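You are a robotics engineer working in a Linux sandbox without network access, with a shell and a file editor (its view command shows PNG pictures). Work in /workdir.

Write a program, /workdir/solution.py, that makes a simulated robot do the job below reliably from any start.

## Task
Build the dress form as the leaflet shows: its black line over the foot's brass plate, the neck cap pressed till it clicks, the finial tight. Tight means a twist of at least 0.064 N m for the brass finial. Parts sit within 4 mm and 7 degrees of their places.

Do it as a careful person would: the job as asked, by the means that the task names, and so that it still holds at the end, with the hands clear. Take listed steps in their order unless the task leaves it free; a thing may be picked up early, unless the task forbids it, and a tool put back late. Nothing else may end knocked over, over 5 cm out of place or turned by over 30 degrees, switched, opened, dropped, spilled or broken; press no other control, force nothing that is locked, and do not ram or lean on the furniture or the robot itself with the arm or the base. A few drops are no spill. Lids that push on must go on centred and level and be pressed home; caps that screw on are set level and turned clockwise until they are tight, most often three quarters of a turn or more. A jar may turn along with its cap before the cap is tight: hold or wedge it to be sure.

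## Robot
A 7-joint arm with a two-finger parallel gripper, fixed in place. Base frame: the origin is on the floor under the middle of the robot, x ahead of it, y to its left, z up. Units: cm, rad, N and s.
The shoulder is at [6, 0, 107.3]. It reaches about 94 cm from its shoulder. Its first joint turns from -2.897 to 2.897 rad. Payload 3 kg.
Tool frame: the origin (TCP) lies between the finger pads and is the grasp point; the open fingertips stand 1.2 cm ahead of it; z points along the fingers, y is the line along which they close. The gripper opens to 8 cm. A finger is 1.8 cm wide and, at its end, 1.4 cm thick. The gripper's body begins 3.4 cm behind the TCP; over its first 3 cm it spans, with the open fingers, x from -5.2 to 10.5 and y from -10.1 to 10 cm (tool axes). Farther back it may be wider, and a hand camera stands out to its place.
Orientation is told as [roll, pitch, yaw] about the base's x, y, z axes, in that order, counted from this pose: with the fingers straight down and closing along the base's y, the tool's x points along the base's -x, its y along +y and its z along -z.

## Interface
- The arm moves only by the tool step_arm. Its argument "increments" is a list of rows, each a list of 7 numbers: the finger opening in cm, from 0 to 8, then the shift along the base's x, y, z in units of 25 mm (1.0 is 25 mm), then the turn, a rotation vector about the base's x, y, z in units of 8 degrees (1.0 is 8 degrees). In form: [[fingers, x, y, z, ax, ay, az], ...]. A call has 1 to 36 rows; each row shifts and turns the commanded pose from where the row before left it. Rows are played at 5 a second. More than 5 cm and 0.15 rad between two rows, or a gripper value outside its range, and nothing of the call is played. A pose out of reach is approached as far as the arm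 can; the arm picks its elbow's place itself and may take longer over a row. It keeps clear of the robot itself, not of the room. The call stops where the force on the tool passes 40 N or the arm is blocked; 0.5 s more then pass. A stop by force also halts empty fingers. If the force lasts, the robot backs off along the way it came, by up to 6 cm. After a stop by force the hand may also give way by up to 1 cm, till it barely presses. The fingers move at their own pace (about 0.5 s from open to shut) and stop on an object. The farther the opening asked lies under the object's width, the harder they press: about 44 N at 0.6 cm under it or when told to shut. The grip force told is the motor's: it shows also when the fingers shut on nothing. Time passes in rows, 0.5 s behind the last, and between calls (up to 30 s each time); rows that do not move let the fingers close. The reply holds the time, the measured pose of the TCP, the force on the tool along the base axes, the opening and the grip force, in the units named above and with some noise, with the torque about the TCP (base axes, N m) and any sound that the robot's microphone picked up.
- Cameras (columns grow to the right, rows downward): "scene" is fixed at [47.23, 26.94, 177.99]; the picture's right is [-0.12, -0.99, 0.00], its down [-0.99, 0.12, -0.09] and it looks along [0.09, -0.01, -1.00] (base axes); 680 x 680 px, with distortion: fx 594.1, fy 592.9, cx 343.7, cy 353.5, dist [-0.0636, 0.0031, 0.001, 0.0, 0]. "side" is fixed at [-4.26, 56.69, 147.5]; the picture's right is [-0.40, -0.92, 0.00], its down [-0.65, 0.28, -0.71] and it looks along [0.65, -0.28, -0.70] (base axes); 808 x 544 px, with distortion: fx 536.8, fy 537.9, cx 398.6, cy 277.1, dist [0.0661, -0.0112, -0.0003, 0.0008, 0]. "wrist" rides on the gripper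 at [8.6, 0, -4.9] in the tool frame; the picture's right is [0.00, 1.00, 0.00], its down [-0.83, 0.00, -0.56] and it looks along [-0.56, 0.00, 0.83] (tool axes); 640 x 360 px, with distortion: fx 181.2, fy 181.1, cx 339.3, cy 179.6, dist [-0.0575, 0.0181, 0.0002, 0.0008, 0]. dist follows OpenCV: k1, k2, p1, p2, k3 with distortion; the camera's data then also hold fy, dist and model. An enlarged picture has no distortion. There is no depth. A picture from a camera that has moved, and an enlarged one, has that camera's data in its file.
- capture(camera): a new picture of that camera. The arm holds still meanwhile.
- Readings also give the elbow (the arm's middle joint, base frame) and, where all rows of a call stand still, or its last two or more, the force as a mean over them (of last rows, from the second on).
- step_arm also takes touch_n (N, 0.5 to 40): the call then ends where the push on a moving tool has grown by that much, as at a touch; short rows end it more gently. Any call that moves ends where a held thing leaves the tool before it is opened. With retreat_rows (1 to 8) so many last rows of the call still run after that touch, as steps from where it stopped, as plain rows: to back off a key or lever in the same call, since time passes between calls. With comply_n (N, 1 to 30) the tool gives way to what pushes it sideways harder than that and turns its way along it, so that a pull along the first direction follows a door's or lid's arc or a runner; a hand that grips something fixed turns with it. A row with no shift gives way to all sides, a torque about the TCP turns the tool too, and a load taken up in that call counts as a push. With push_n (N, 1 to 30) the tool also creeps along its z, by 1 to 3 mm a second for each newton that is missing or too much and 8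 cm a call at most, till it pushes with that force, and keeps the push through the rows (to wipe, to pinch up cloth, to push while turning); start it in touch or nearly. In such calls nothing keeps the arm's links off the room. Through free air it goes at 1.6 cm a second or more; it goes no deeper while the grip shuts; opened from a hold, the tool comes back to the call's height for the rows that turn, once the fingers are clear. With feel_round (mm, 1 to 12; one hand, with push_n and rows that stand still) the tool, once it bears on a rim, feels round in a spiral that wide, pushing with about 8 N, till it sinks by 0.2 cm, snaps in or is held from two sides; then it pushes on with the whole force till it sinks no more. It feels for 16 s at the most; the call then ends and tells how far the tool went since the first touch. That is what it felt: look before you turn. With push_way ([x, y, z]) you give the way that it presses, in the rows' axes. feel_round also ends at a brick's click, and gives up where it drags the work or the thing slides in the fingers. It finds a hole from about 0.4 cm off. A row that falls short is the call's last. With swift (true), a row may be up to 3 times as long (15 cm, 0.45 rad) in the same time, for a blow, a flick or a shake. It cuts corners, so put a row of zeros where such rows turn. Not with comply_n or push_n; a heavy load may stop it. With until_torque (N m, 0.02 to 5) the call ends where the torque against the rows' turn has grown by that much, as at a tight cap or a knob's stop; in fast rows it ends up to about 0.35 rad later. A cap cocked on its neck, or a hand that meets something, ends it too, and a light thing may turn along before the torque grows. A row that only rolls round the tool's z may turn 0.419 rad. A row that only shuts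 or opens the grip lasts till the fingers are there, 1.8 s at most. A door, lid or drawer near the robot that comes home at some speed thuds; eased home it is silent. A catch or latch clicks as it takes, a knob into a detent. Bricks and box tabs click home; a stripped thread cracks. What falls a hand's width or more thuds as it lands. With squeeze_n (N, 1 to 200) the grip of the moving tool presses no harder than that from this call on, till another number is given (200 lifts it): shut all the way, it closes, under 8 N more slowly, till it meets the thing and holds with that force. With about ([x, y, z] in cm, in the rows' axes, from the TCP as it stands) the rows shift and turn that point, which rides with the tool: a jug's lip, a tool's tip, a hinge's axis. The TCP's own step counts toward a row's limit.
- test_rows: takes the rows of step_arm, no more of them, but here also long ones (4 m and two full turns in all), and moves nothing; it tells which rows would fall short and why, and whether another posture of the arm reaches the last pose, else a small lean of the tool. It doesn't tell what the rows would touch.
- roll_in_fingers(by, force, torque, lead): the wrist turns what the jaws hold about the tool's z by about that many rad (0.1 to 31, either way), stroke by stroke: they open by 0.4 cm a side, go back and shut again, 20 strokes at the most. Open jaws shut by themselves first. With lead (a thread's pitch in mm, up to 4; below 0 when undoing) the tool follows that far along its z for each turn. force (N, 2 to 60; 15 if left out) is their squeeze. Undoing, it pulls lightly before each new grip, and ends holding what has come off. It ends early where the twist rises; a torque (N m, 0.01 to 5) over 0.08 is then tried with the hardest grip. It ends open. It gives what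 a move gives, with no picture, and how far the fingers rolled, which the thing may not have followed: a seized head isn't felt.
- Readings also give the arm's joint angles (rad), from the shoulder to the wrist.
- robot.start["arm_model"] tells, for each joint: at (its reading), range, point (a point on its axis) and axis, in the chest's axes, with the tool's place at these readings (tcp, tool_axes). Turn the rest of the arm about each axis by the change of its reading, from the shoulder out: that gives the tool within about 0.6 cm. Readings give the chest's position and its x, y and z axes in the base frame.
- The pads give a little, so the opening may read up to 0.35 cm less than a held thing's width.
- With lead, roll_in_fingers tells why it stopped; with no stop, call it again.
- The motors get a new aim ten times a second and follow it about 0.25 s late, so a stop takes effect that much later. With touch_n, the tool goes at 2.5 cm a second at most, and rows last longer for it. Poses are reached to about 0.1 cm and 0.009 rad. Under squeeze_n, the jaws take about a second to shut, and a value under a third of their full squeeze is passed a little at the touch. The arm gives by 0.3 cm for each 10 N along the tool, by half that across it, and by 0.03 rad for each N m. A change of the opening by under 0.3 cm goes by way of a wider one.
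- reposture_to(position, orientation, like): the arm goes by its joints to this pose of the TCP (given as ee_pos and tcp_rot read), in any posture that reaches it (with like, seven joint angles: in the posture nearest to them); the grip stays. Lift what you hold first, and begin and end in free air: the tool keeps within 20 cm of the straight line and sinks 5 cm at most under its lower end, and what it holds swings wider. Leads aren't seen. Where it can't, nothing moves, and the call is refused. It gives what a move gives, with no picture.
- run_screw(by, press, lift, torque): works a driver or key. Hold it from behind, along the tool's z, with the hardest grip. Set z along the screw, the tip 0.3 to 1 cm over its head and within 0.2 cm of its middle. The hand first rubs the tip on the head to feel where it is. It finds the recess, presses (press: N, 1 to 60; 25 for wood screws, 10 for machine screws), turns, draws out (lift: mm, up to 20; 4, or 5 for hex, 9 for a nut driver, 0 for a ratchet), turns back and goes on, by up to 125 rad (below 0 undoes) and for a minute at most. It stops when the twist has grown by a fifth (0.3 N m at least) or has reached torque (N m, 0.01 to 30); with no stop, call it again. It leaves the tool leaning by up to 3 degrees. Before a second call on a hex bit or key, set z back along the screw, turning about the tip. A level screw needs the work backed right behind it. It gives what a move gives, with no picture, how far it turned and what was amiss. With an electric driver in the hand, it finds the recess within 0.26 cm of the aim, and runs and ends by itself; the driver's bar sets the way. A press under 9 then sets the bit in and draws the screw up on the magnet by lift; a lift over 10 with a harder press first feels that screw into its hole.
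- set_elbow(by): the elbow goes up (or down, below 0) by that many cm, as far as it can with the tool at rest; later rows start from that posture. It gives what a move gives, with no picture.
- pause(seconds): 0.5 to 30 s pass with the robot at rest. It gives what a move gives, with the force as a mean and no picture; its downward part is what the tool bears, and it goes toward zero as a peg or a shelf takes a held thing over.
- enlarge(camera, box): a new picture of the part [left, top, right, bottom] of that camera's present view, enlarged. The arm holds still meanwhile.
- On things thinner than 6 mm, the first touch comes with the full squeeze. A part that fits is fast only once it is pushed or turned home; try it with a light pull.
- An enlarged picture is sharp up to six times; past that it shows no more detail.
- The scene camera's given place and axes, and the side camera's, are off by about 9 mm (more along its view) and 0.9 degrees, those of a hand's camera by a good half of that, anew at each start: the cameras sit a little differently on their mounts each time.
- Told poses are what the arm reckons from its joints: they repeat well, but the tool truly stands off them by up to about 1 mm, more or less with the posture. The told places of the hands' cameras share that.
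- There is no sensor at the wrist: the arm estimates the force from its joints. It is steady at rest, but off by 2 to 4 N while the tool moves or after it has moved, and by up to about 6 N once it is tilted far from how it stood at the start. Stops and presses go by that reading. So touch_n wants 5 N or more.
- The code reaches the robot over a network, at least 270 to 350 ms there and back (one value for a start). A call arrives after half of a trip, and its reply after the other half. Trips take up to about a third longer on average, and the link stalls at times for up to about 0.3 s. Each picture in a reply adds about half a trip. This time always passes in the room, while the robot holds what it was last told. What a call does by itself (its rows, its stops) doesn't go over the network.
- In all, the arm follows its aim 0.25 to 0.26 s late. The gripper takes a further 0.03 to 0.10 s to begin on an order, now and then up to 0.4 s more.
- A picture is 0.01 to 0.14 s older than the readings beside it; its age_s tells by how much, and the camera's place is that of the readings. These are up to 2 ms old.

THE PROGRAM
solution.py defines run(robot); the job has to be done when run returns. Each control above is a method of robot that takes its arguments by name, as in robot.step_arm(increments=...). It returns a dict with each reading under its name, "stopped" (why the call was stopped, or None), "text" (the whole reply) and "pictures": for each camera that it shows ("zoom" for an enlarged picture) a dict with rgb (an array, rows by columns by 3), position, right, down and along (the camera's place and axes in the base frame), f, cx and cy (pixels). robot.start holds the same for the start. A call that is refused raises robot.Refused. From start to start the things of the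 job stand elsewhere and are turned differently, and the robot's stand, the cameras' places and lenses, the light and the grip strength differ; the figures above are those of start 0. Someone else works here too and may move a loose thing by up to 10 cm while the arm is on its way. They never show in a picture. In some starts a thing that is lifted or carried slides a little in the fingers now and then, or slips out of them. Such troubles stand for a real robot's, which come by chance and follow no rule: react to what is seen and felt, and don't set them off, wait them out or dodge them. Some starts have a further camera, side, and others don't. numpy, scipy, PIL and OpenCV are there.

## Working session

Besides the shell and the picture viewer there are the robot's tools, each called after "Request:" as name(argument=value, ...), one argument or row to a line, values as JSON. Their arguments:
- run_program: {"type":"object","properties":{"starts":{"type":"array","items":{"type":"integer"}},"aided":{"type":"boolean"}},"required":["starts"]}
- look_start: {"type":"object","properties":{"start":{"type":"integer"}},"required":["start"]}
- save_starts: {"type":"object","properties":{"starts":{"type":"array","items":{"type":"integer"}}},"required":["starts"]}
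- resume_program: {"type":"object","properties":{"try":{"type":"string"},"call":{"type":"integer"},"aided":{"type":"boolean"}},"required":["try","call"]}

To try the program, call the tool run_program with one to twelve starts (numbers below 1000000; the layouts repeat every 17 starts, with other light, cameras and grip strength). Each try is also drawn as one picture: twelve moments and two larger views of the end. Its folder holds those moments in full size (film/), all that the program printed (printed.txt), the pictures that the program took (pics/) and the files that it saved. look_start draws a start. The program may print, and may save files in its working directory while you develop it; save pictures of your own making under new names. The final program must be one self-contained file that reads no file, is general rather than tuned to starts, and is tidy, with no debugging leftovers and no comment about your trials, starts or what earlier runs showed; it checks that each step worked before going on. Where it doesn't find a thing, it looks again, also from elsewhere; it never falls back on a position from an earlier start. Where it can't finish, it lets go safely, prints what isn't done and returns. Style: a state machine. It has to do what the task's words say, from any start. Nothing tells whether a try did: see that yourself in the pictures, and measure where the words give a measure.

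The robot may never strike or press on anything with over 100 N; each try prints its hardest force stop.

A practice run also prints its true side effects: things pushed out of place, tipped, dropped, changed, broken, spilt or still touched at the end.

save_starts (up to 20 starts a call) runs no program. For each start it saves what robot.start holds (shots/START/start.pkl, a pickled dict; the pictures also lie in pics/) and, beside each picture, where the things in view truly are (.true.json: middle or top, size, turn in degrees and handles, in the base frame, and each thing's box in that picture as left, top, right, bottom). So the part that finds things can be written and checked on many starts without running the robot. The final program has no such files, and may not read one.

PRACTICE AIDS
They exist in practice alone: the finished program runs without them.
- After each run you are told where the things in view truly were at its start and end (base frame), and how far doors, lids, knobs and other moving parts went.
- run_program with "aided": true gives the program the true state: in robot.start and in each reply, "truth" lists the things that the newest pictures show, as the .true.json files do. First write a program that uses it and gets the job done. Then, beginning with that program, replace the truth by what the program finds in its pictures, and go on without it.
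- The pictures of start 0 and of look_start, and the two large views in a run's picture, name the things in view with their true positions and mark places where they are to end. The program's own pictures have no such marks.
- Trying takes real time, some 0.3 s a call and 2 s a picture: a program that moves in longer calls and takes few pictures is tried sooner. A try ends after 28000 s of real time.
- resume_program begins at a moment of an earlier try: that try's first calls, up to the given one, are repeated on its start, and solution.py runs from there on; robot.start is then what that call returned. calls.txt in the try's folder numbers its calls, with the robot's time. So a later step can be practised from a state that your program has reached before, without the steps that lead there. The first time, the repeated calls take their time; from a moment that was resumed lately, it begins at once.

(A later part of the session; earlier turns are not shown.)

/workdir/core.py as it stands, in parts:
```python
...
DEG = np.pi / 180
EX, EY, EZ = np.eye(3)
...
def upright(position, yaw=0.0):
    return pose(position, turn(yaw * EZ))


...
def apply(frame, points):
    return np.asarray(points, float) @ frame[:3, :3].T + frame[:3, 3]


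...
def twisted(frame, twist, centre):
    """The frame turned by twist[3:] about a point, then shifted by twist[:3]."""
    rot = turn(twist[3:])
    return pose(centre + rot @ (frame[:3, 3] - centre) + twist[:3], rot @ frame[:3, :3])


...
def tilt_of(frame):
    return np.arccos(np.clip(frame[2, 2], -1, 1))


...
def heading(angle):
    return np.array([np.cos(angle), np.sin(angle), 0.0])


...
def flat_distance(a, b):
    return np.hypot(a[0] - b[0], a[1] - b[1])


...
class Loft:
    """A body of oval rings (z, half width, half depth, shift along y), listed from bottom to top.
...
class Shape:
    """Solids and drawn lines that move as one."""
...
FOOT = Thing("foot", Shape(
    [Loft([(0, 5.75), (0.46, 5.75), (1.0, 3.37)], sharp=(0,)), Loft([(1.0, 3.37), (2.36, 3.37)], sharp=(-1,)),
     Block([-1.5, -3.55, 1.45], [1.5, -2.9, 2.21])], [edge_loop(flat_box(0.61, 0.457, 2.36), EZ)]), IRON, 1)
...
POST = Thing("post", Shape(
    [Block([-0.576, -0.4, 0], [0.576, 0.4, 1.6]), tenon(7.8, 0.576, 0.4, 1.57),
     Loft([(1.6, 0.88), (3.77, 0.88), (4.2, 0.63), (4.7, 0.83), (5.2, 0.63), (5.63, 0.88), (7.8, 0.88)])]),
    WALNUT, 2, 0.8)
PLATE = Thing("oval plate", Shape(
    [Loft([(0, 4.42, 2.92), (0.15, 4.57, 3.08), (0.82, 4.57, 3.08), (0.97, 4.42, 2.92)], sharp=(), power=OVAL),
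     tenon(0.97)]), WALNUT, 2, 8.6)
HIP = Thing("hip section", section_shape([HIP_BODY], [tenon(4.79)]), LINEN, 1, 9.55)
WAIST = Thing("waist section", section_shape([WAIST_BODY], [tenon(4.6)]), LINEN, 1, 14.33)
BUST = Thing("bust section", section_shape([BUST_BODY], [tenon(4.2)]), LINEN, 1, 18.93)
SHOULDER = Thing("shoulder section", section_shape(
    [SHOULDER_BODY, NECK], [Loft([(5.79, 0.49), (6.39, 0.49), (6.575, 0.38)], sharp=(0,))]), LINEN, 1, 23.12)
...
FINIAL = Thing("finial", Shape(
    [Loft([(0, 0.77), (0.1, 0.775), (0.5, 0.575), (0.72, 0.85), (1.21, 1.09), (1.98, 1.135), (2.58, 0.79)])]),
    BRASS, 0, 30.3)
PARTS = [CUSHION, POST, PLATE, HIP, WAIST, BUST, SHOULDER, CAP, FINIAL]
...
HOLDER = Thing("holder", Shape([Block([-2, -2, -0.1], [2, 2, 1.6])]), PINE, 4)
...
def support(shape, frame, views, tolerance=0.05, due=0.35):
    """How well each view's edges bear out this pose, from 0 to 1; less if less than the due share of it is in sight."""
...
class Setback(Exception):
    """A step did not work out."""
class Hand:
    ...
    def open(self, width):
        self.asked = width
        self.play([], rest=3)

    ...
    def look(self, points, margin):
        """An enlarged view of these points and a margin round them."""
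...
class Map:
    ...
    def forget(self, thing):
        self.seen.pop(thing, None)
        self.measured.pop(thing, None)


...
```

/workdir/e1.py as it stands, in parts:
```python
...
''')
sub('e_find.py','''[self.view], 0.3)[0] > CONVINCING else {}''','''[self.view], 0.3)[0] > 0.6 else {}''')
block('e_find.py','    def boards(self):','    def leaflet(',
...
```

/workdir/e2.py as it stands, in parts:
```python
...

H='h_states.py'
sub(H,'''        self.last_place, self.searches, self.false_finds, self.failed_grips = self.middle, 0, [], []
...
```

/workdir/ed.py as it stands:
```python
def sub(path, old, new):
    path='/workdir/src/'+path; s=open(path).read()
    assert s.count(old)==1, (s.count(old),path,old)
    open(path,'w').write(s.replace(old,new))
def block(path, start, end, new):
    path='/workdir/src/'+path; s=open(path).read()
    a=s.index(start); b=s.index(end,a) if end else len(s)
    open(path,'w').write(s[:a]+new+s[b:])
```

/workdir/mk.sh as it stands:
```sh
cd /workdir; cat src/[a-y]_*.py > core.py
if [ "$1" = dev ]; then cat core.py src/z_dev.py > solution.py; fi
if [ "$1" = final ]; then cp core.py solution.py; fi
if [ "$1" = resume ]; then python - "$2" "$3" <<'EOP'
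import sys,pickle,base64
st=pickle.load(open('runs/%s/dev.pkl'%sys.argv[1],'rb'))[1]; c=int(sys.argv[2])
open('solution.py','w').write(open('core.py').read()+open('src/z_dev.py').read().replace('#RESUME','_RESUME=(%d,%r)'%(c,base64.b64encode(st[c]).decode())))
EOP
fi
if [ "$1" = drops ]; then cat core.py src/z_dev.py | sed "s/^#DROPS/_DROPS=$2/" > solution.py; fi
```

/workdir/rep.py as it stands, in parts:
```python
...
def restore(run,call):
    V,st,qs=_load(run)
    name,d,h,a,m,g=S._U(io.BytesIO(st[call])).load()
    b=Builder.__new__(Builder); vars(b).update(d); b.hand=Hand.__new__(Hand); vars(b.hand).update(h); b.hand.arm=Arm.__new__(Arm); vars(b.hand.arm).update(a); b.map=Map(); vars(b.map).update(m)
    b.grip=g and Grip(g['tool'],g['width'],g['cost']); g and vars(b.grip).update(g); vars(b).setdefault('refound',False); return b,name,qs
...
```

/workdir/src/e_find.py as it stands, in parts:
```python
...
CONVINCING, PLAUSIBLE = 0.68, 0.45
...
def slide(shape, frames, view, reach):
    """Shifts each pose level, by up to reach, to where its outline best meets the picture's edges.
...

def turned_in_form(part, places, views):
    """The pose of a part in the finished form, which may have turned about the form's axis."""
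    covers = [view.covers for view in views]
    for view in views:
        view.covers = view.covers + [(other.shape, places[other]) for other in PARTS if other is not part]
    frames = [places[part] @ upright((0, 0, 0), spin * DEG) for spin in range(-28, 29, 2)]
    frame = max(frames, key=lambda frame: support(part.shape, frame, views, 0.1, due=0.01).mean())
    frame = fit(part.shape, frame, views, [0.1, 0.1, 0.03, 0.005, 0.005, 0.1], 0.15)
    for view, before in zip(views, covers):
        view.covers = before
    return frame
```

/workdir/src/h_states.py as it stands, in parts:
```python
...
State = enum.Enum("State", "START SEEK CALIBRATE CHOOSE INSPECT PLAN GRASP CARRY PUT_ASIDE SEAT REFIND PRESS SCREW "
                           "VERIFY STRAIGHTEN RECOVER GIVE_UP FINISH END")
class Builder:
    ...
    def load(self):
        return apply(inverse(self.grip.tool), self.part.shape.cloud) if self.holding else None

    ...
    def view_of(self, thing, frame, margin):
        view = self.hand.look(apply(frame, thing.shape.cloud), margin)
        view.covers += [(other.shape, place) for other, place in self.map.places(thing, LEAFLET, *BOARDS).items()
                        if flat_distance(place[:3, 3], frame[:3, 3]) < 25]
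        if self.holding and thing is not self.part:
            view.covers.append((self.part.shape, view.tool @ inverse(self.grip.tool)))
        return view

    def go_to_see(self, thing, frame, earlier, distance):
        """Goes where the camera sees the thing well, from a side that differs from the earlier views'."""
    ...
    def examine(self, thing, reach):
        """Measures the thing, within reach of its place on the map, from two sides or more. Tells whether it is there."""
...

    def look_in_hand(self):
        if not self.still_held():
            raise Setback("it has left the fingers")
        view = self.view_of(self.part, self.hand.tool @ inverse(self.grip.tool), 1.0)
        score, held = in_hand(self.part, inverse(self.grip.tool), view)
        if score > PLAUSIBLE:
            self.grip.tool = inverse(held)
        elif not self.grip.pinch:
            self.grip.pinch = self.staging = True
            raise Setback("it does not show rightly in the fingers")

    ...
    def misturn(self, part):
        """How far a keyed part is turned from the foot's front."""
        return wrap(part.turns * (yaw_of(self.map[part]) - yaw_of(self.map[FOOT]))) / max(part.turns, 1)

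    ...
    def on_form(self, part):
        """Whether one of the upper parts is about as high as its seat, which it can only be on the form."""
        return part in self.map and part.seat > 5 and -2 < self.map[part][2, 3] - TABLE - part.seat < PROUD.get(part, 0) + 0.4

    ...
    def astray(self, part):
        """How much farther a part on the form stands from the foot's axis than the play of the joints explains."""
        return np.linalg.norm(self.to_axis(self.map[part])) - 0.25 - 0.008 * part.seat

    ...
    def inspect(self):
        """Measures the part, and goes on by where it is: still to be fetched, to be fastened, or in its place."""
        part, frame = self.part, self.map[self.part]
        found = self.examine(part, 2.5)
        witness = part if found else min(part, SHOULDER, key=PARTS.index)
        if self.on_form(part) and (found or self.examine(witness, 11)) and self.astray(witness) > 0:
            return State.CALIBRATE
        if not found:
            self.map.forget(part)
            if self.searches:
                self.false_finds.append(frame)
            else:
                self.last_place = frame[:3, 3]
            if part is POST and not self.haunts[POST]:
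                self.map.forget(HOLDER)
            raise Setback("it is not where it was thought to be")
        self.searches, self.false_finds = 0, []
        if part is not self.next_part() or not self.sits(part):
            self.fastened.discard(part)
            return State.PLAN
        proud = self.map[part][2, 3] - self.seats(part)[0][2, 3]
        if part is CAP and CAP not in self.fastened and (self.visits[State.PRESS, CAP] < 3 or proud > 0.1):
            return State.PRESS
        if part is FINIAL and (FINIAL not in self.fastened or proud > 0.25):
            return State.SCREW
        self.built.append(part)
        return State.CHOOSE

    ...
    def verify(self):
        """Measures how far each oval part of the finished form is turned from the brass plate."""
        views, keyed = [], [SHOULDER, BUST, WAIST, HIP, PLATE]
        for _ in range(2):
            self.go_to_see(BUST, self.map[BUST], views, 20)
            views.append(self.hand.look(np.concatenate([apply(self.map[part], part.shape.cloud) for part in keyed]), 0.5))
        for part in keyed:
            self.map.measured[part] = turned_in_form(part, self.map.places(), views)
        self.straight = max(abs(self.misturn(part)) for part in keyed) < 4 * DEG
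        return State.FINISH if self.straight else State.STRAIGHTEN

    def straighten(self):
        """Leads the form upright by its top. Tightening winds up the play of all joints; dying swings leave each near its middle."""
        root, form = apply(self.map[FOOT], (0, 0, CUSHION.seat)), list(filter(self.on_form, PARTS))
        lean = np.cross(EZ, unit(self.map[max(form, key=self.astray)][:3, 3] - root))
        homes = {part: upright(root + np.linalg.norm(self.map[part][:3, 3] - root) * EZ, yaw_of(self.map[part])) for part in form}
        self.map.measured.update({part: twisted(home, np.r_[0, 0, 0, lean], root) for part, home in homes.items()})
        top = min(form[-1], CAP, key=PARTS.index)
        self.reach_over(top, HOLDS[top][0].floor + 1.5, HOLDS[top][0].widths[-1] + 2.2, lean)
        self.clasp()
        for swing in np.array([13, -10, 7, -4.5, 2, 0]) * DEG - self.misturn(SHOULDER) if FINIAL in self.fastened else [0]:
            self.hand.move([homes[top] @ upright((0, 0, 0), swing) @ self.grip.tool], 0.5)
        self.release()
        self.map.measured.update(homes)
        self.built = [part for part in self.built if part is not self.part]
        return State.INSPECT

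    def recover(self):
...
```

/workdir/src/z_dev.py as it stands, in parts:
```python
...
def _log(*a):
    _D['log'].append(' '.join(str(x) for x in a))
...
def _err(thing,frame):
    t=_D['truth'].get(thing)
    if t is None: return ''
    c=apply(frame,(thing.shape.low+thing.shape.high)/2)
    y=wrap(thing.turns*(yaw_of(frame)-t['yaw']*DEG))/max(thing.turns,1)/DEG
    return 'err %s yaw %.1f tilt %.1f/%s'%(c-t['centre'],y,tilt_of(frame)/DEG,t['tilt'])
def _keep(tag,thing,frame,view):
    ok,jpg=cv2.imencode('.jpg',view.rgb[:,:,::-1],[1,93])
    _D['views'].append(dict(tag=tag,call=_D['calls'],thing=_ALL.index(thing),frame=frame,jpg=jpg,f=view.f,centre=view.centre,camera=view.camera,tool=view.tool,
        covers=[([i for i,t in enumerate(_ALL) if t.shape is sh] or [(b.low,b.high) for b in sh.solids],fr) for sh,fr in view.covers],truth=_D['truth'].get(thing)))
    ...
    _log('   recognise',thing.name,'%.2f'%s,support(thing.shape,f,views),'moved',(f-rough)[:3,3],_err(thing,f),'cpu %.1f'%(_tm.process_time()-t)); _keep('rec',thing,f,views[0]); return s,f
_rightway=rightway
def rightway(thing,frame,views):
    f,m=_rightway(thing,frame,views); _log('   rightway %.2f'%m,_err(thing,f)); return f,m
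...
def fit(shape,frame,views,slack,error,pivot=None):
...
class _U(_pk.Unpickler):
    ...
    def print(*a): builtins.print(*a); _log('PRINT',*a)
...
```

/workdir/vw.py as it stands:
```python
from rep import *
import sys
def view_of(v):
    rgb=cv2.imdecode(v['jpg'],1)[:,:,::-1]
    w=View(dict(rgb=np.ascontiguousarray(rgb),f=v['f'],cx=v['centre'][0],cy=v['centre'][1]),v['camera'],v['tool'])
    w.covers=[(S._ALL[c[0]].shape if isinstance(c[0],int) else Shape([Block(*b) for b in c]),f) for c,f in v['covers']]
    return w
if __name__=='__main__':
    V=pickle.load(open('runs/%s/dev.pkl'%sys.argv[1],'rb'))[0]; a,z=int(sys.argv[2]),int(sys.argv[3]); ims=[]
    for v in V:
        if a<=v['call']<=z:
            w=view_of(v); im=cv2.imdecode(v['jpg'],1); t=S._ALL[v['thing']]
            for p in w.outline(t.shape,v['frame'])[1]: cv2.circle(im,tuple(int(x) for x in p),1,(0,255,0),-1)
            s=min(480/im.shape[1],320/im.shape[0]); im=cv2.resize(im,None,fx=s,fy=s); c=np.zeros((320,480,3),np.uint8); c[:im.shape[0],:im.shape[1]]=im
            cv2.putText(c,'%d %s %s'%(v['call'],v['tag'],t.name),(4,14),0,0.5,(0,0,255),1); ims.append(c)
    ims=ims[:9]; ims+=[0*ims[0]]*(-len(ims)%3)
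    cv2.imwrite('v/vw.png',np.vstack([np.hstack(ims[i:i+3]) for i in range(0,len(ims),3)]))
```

```bash
cd /workdir && python - <<'EOF'
from ed import *
H='h_states.py'
block(H,'        witness = part if found','        self.searches, self.false_finds = 0, []\n        if part is not','''        if not found and self.on_form(part) and self.follow_form():
            found = self.examine(part, 2.5)
        if not found:
            self.map.forget(part)
        if any(self.astray(other) > 0 for other in filter(self.on_form, PARTS)):
            return State.CALIBRATE
        if not found:
            if self.searches:
                self.false_finds.append(frame)
            else:
                self.last_place = frame[:3, 3]
            if part is POST and not self.haunts[POST]:
                self.map.forget(HOLDER)
            raise Setback("it is not where it was thought to be")
''')
sub(H,'''    def look_in_hand(self):
''','''    def views_of_form(self, parts, margin):
        views, middle = [], parts[len(parts) // 2]
        for _ in range(2):
            self.go_to_see(middle, self.map[middle], views, 20 + margin)
            views.append(self.hand.look(np.concatenate([apply(self.map[part], part.shape.cloud) for part in parts]), margin))
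        return views

    def follow_form(self):
        """Measures the form's upper end as a whole. Tells whether it has left its place; if so, the map follows."""
        parts, foot = self.built[-4:], self.map[FOOT]
        score, frame = find_form(parts, foot, self.views_of_form(parts, 8))
        top = apply(frame, (0, 0, self.part.seat))
        if score < PLAUSIBLE or flat_distance(top, self.map[self.part][:3, 3]) < 0.7:
            return False
        self.map.measured.update({part: frame @ upright(part.seat * EZ, self.misturn(part)) for part in filter(self.on_form, PARTS)})
        return True

    def look_in_hand(self):
''')
sub(H,'''        views, keyed = [], [SHOULDER, BUST, WAIST, HIP, PLATE]
        for _ in range(2):
            self.go_to_see(BUST, self.map[BUST], views, 20)
            views.append(self.hand.look(np.concatenate([apply(self.map[part], part.shape.cloud) for part in keyed]), 0.5))
''','''        keyed = [SHOULDER, BUST, WAIST, HIP, PLATE]
        views = self.views_of_form(keyed, BUST, 0.5)
''')
sub(H,'''    def views_of_form(self, parts, margin):
        views, middle = [], parts[len(parts) // 2]
''','''    def views_of_form(self, parts, middle, margin):
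        views = []
''')
sub(H,"self.views_of_form(parts, 8))","self.views_of_form(parts, parts[-1], 8))")
sub(H,'''        self.built = [part for part in self.built if part is not self.part]
        return State.INSPECT
''','''        self.built = [part for part in self.built if part is not self.part]
        return State.CHOOSE
''')
sub('e_find.py','''def turned_in_form(''','''def find_form(parts, foot, views):
    """Where these parts of the form stand together, as the foot's pose that would put them there, with its support."""
    shape = Shape([Loft(solid.rings + [part.seat, 0, 0, 0], sharp=(), power=solid.power)
                   for part in parts for solid in part.shape.solids if solid.skin is not None])
    frames = [twisted(foot, np.r_[0, 0, 0, lean * DEG * heading(way * DEG)], foot[:3, 3])
              for lean in (3, 8, 13) for way in range(0, 360, 30)]
    fits = [fit(shape, frame, views, [1, 1, 0.3, 0.1, 0.1, 0.05], 0.8) for view in views for _, frame in slide(shape, frames, view, 10)[:3]]
    return max(((support(shape, frame, views, 0.12).mean(), frame) for frame in fits), key=lambda item: item[0])


def turned_in_form(''')
sub('z_dev.py','_rightway=rightway\n','''_find_form=find_form
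def find_form(parts,foot,views):
    s,f=_find_form(parts,foot,views); g=f@upright(parts[-1].seat*EZ); _log('   find_form %.2f'%s,_err(parts[-1],g))
    for v in views: _keep('form',parts[-1],g,v)
    return s,f
_rightway=rightway
''')
EOF
sh mk.sh resume 021_start159 734; python - <<'EOF'
from vw import *
import time
V=pickle.load(open('runs/023_start159/dev.pkl','rb'))[0]
b,_,_=restore('021_start159',734)
vs=[view_of(v) for v in V if v['call'] in (741,744)]
for v in vs: v.covers=v.covers[:1]
t=time.time(); s,f=S._find_form(b.built[-4:],b.map[FOOT],vs); print(s,apply(f,(0,0,30)),tilt_of(f)/DEG,time.time()-t)
EOF
```

```text
0.5827424794124143 [ 63.14  37.23 103.64] 10.904176689876618 0.43030452728271484
```

Request:
resume_program(
  try="021_start159",
  call=734,
  aided=true,
)

```text
start 159: the program ran to its end; ended at 1761 s after 83 calls; force stops 0; side effects: none; picture: runs/024_start159/film.png
truly, at the start (base frame, cm): dress form foot middle [58.5, 36.3, 75.2], turned 59.0 degrees; pin cushion middle [40.7, 59.7, 75.7], turned 1.0 degrees; turned post middle [43.6, 45.0, 79.6], turned -45.0 degrees; oval plate middle [34.7, 34.0, 76.2], turned 165.0 degrees; hip section middle [58.5, 5.8, 77.8], turned -36.0 degrees; waist section middle [48.5, 52.9, 78.1], turned 56.0 degrees; bust section middle [45.4, 19.8, 77.1], turned 11.0 degrees; shoulder section middle [42.2, 70.6, 77.7], turned -43.0 degrees; neck cap middle [84.8, 4.1, 75.9], turned 155.0 degrees; brass finial middle [74.8, 31.9, 76.2], turned -123.0 degrees; dress form parts board middle [38.0, 50.7, 75.2], turned -45.0 degrees
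truly, at the end (base frame, cm): dress form foot middle [58.5, 36.3, 75.2], turned 59.0 degrees; pin cushion middle [58.5, 36.2, 77.3], turned 74.0 degrees; turned post middle [58.5, 36.3, 79.5], turned 59.0 degrees; oval plate middle [58.5, 36.3, 84.0], turned -123.0 degrees; hip section middle [58.3, 36.4, 86.9], turned 55.0 degrees; waist section middle [58.5, 36.3, 91.6], turned 55.0 degrees; bust section middle [58.8, 36.0, 96.0], turned 57.0 degrees; shoulder section middle [58.6, 36.2, 100.4], turned 59.0 degrees; neck cap middle [58.5, 36.2, 104.2], turned -71.0 degrees; brass finial middle [58.5, 36.2, 105.8], turned -107.0 degrees
The dress form is built.
real 464 s, clock 1761, calls 817
```

```bash
cd /workdir && head -70 runs/024_start159/log.txt | cut -c1-200
```

```text
== #735 t=0 real 0 INSPECT finial  j3 0.00 dq 1.61 
   recognise finial 0.48 [0.48] moved [ 0.27 -0.81  0.19] err [-3.02 -1.45  0.42] yaw 0.0 tilt 10.9/7 cpu 0.1
   recognise finial 0.17 [0.21 0.12] moved [-0.62  1.89  0.49] err [-4.79  0.16  0.88] yaw 0.0 tilt 28.0/9 cpu 0.2
   find_form 0.63 err [-0.57 -0.27 -0.2 ] yaw 0.0 tilt 10.7/12
   recognise finial 0.81 [0.81] moved [0.73 0.32 0.87] err [ 0.09  0.05 -0.03] yaw 0.0 tilt 12.9/12 cpu 0.1
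   recognise finial 0.84 [0.91 0.77] moved [-0.    0.02  0.01] err [ 0.09  0.05 -0.02] yaw 0.0 tilt 13.1/12 cpu 0.2
== #748 t=1492 real 36 CALIBRATE finial  j3 -0.18 dq 0.18 
   recognise foot 0.89 [0.89] moved [ 0.01 -0.03 -0.09] err [ 0.05 -0.03 -0.1 ] yaw 70.1 tilt 0.5/0 cpu 0.4
== #751 t=1498 real 40 STRAIGHTEN finial  j3 0.02 dq 0.02 
     #757 step_arm {'squeeze_n': 40} [63.79, 37.59, 104.01] F [2.2, -0.2, 3.0] open 2.77 
== #760 t=1516 real 70 CHOOSE finial  j3 0.04 dq 0.04 
== #760 t=1516 real 70 INSPECT finial  j3 0.04 dq 0.04 
   recognise finial 0.88 [0.88] moved [ 0.18 -0.15 -0.06] err [ 0.12 -0.01  0.11] yaw 0.0 tilt 0.7/0 cpu 0.1
   recognise finial 0.85 [0.88 0.83] moved [-0.02  0.1  -0.13] err [ 0.13  0.09 -0.03] yaw 0.0 tilt 0.9/0 cpu 0.2
== #764 t=1522 real 77 SCREW finial  j3 0.08 dq 0.08 
     #770 roll_in_fingers {'by': 8, 'force': 15, 'torque': 0.1, 'lead': 1.0} [58.7, 36.26, 106.71] F [0.1, -0.9, 0.3] open 3.53 fingers rolled: 7.994 | strokes: 4
     #772 roll_in_fingers {'by': 8, 'force': 15, 'torque': 0.1, 'lead': 1.0} [58.8, 36.18, 106.51] F [-1.1, -0.4, -0.1] open 3.5 fingers rolled: 7.994 | strokes: 4
     #774 roll_in_fingers {'by': 8, 'force': 15, 'torque': 0.1, 'lead': 1.0} [58.49, 36.39, 106.47] F [-0.5, -0.7, -0.3] open 3.53 fingers rolled: 7.994 | strokes: 4
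     #776 roll_in_fingers {'by': 8, 'force': 15, 'torque': 0.1, 'lead': 1.0} [58.75, 36.3, 106.3] F [-0.6, 0.3, -1.0] open 3.53 fingers rolled: 7.994 | strokes: 4
     #778 roll_in_fingers {'by': 8, 'force': 15, 'torque': 0.1, 'lead': 1.0} [58.59, 36.38, 106.22] F [0.2, -0.9, -1.8] open 3.53 fingers rolled: 6.161 | strokes: 5 | stopped: the twist at the wrist r
== #780 t=1698 real 394 INSPECT finial  j3 0.48 dq 0.48 
   recognise finial 0.92 [0.92] moved [-0.01 -0.06 -0.45] err [ 0.2  -0.1   0.13] yaw 0.0 tilt 0.5/0 cpu 0.1
   recognise finial 0.87 [0.86 0.88] moved [-0.1   0.11 -0.17] err [ 0.09  0.01 -0.04] yaw 0.0 tilt 0.9/0 cpu 0.2
== #786 t=1707 real 402 CHOOSE finial  j3 0.18 dq 0.18 
== #786 t=1707 real 402 VERIFY finial  j3 0.18 dq 0.18 
   fit turned_in_form shoulder section [0.81 0.77] moved [0.05 0.   0.01] -0.3 err [ 0.06  0.03 -0.02] yaw 0.0 tilt 0.1/0
   fit turned_in_form bust section [0.49 0.63] moved [ 0.05 -0.   -0.01] -1.2 err [ 0.07  0.01 -0.04] yaw 0.3 tilt 0.0/0
   fit turned_in_form waist section [0.48 0.62] moved [ 0.04 -0.01  0.  ] -0.7 err [ 0.17  0.02 -0.03] yaw 0.6 tilt 0.0/0
   fit turned_in_form hip section [0.64 0.63] moved [ 0.06 -0.   -0.01] -0.6 err [ 0.18  0.   -0.02] yaw 1.0 tilt 0.1/0
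   fit turned_in_form oval plate [0.62 0.63] moved [ 0.03  0.01 -0.  ] 0.6 err [0.08 0.02 0.03] yaw 0.8 tilt 0.0/0
== #790 t=1715 real 409 STRAIGHTEN finial  j3 -0.03 dq 0.03 
     #796 step_arm {'squeeze_n': 40} [58.74, 36.3, 104.39] F [-0.5, -2.0, 0.7] open 2.81 
== #804 t=1738 real 445 CHOOSE finial  j3 0.14 dq 0.14 
== #804 t=1738 real 445 INSPECT finial  j3 0.14 dq 0.14 
   recognise finial 0.92 [0.92] moved [ 0.09 -0.09  0.05] err [0.14 0.03 0.01] yaw 0.0 tilt 0.6/0 cpu 0.1
   recognise finial 0.90 [0.88 0.92] moved [-0.03  0.02 -0.03] err [ 0.12  0.06 -0.02] yaw 0.0 tilt 0.6/0 cpu 0.2
== #808 t=1744 real 452 CHOOSE finial  j3 0.15 dq 0.15 
== #808 t=1744 real 452 VERIFY finial  j3 0.15 dq 0.15 
   fit turned_in_form shoulder section [0.68 0.58] moved [ 0.05 -0.02 -0.  ] 0.3 err [ 0.09  0.04 -0.02] yaw -0.6 tilt 0.1/0
   fit turned_in_form bust section [0.52 0.47] moved [-0.03 -0.07 -0.  ] 1.3 err [ 0.07  0.05 -0.04] yaw 4.7 tilt 0.0/0
   fit turned_in_form waist section [0.43 0.35] moved [ 0.02 -0.02 -0.  ] -0.7 err [ 0.03  0.01 -0.03] yaw 3.9 tilt 0.0/0
   fit turned_in_form hip section [0.57 0.63] moved [ 0.04 -0.06 -0.01] 1.1 err [ 0.15 -0.07 -0.03] yaw 2.1 tilt 0.0/0
   fit turned_in_form oval plate [0.6  0.51] moved [-0.03 -0.03 -0.  ] -1.3 err [ 0.01 -0.02  0.02] yaw 0.5 tilt 0.0/0
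== #816 t=1757 real 462 FINISH finial  j3 -0.18 dq 0.19 
PRINT The dress form is built.
TRUE yaws [('foot', 0), ('post', 0), ('oval', -2), ('hip ', -4), ('wais', -4), ('bust', -2), ('shou', 0)]
```

```bash
cd /workdir && for d in runs/01[6-9]_* runs/02*; do if grep -q "is built" $d/log.txt 2>/dev/null; then echo $(basename $d) $(grep -c "STRAIGHTEN" $d/log.txt) $(grep "TRUE yaws" $d/log.txt | sed "s/[^-0-9,]//g; s/,,/ /g") '|' $(grep turned_in_form $d/log.txt | tail -5 | sed 's/.*yaw \([-0-9.]*\) tilt.*/\1/'); fi; done
```

```text
017_start119 1 ,0 0 0 -2 -1 1 1 | 0.5 -1.6 -0.1 0.4 -1.6
017_start120 1 ,0 2 2 2 0 1 0 | 0.0 -0.5 1.2 -0.2 0.5
018_start121 1 ,0 1 -1 -3 -2 0 0 | 0.0 0.9 1.1 0.4 -0.1
018_start123 1 ,0 0 0 -2 -3 -2 -1 | 1.1 -0.4 2.0 -0.3 -0.0
018_start127 1 ,0 1 0 -2 -2 0 1 | -0.7 0.4 0.9 0.3 0.4
018_start132 2 ,0 2 0 -1 -2 0 0 | 0.3 1.3 1.1 -0.3 3.6
018_start134 1 ,0 -1 1 0 0 1 0 | -0.0 -1.5 -1.6 -0.3 -0.1
020_start137 1 ,0 1 1 -2 -2 0 0 | -0.5 0.4 0.5 0.2 0.1
020_start139 1 ,0 1 2 3 2 2 0 | 0.1 0.0 -0.8 0.3 -4.1
020_start141 3 ,0 -1 0 0 -1 -1 -1 | -0.1 2.5 0.8 -0.1 -0.1
020_start143 2 ,0 0 1 0 0 1 0 | -0.7 2.3 -1.3 -0.7 -0.4
020_start144 1 ,0 1 1 -1 -1 0 1 | 0.6 -0.3 1.6 0.6 -0.3
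020_start146 1 ,0 -1 1 0 -1 1 0 | -0.4 -0.9 0.2 -0.9 -0.0
020_start147 3 ,0 0 0 -2 -1 -1 0 | -0.2 3.2 2.2 0.8 -0.2
020_start148 1 ,0 3 2 0 0 2 0 | -0.4 -0.7 -0.3 -0.8 -4.0
020_start152 1 ,0 0 0 -2 -1 1 0 | 0.2 -0.4 -1.3 -0.9 -1.0
021_start153 1 ,0 1 0 -2 -2 0 1 | -0.3 -2.0 1.7 0.4 0.4
021_start154 1 ,0 -2 -1 -1 -3 -2 0 | -0.0 0.5 1.1 -0.5 0.1
021_start155 1 ,0 -2 -2 -3 -3 -1 0 | 1.2 1.1 1.0 -0.1 -0.6
021_start156 1 ,0 -1 1 0 0 2 1 | -0.0 -0.3 0.9 0.5 0.2
021_start157 1 ,0 1 1 0 -1 -1 0 | -0.5 0.9 0.6 -0.0 0.1
021_start160 7 ,0 -1 -2 -4 -2 -1 0 | -0.3 4.0 -2.4 -0.2 0.1
021_start162 1 ,0 0 0 -2 -2 -1 0 | 0.7 -0.7 0.5 0.5 -0.8
021_start164 1 ,0 0 -1 -3 -4 -2 0 | 0.6 4.5 0.9 -0.1 -0.1
024_start159 2 ,0 0 -2 -4 -4 -2 0 | -0.6 4.7 3.9 2.1 0.5
```

```bash
cd /workdir && python - <<'EOF'
from ed import *
sub('h_states.py',"for part in keyed) < 4 * DEG","for part in keyed) < min(3 + self.visits[State.STRAIGHTEN, FINIAL], 6) * DEG")
EOF
sh mk.sh drops "dict(pin=0.1,pos=0.4,ova=0.25,hip=0.25,wai=0.25,bus=0.25,sho=0.3,nec=0.6,fin=0.6)" && python -c "import solution"
```

```text
(no output)
```

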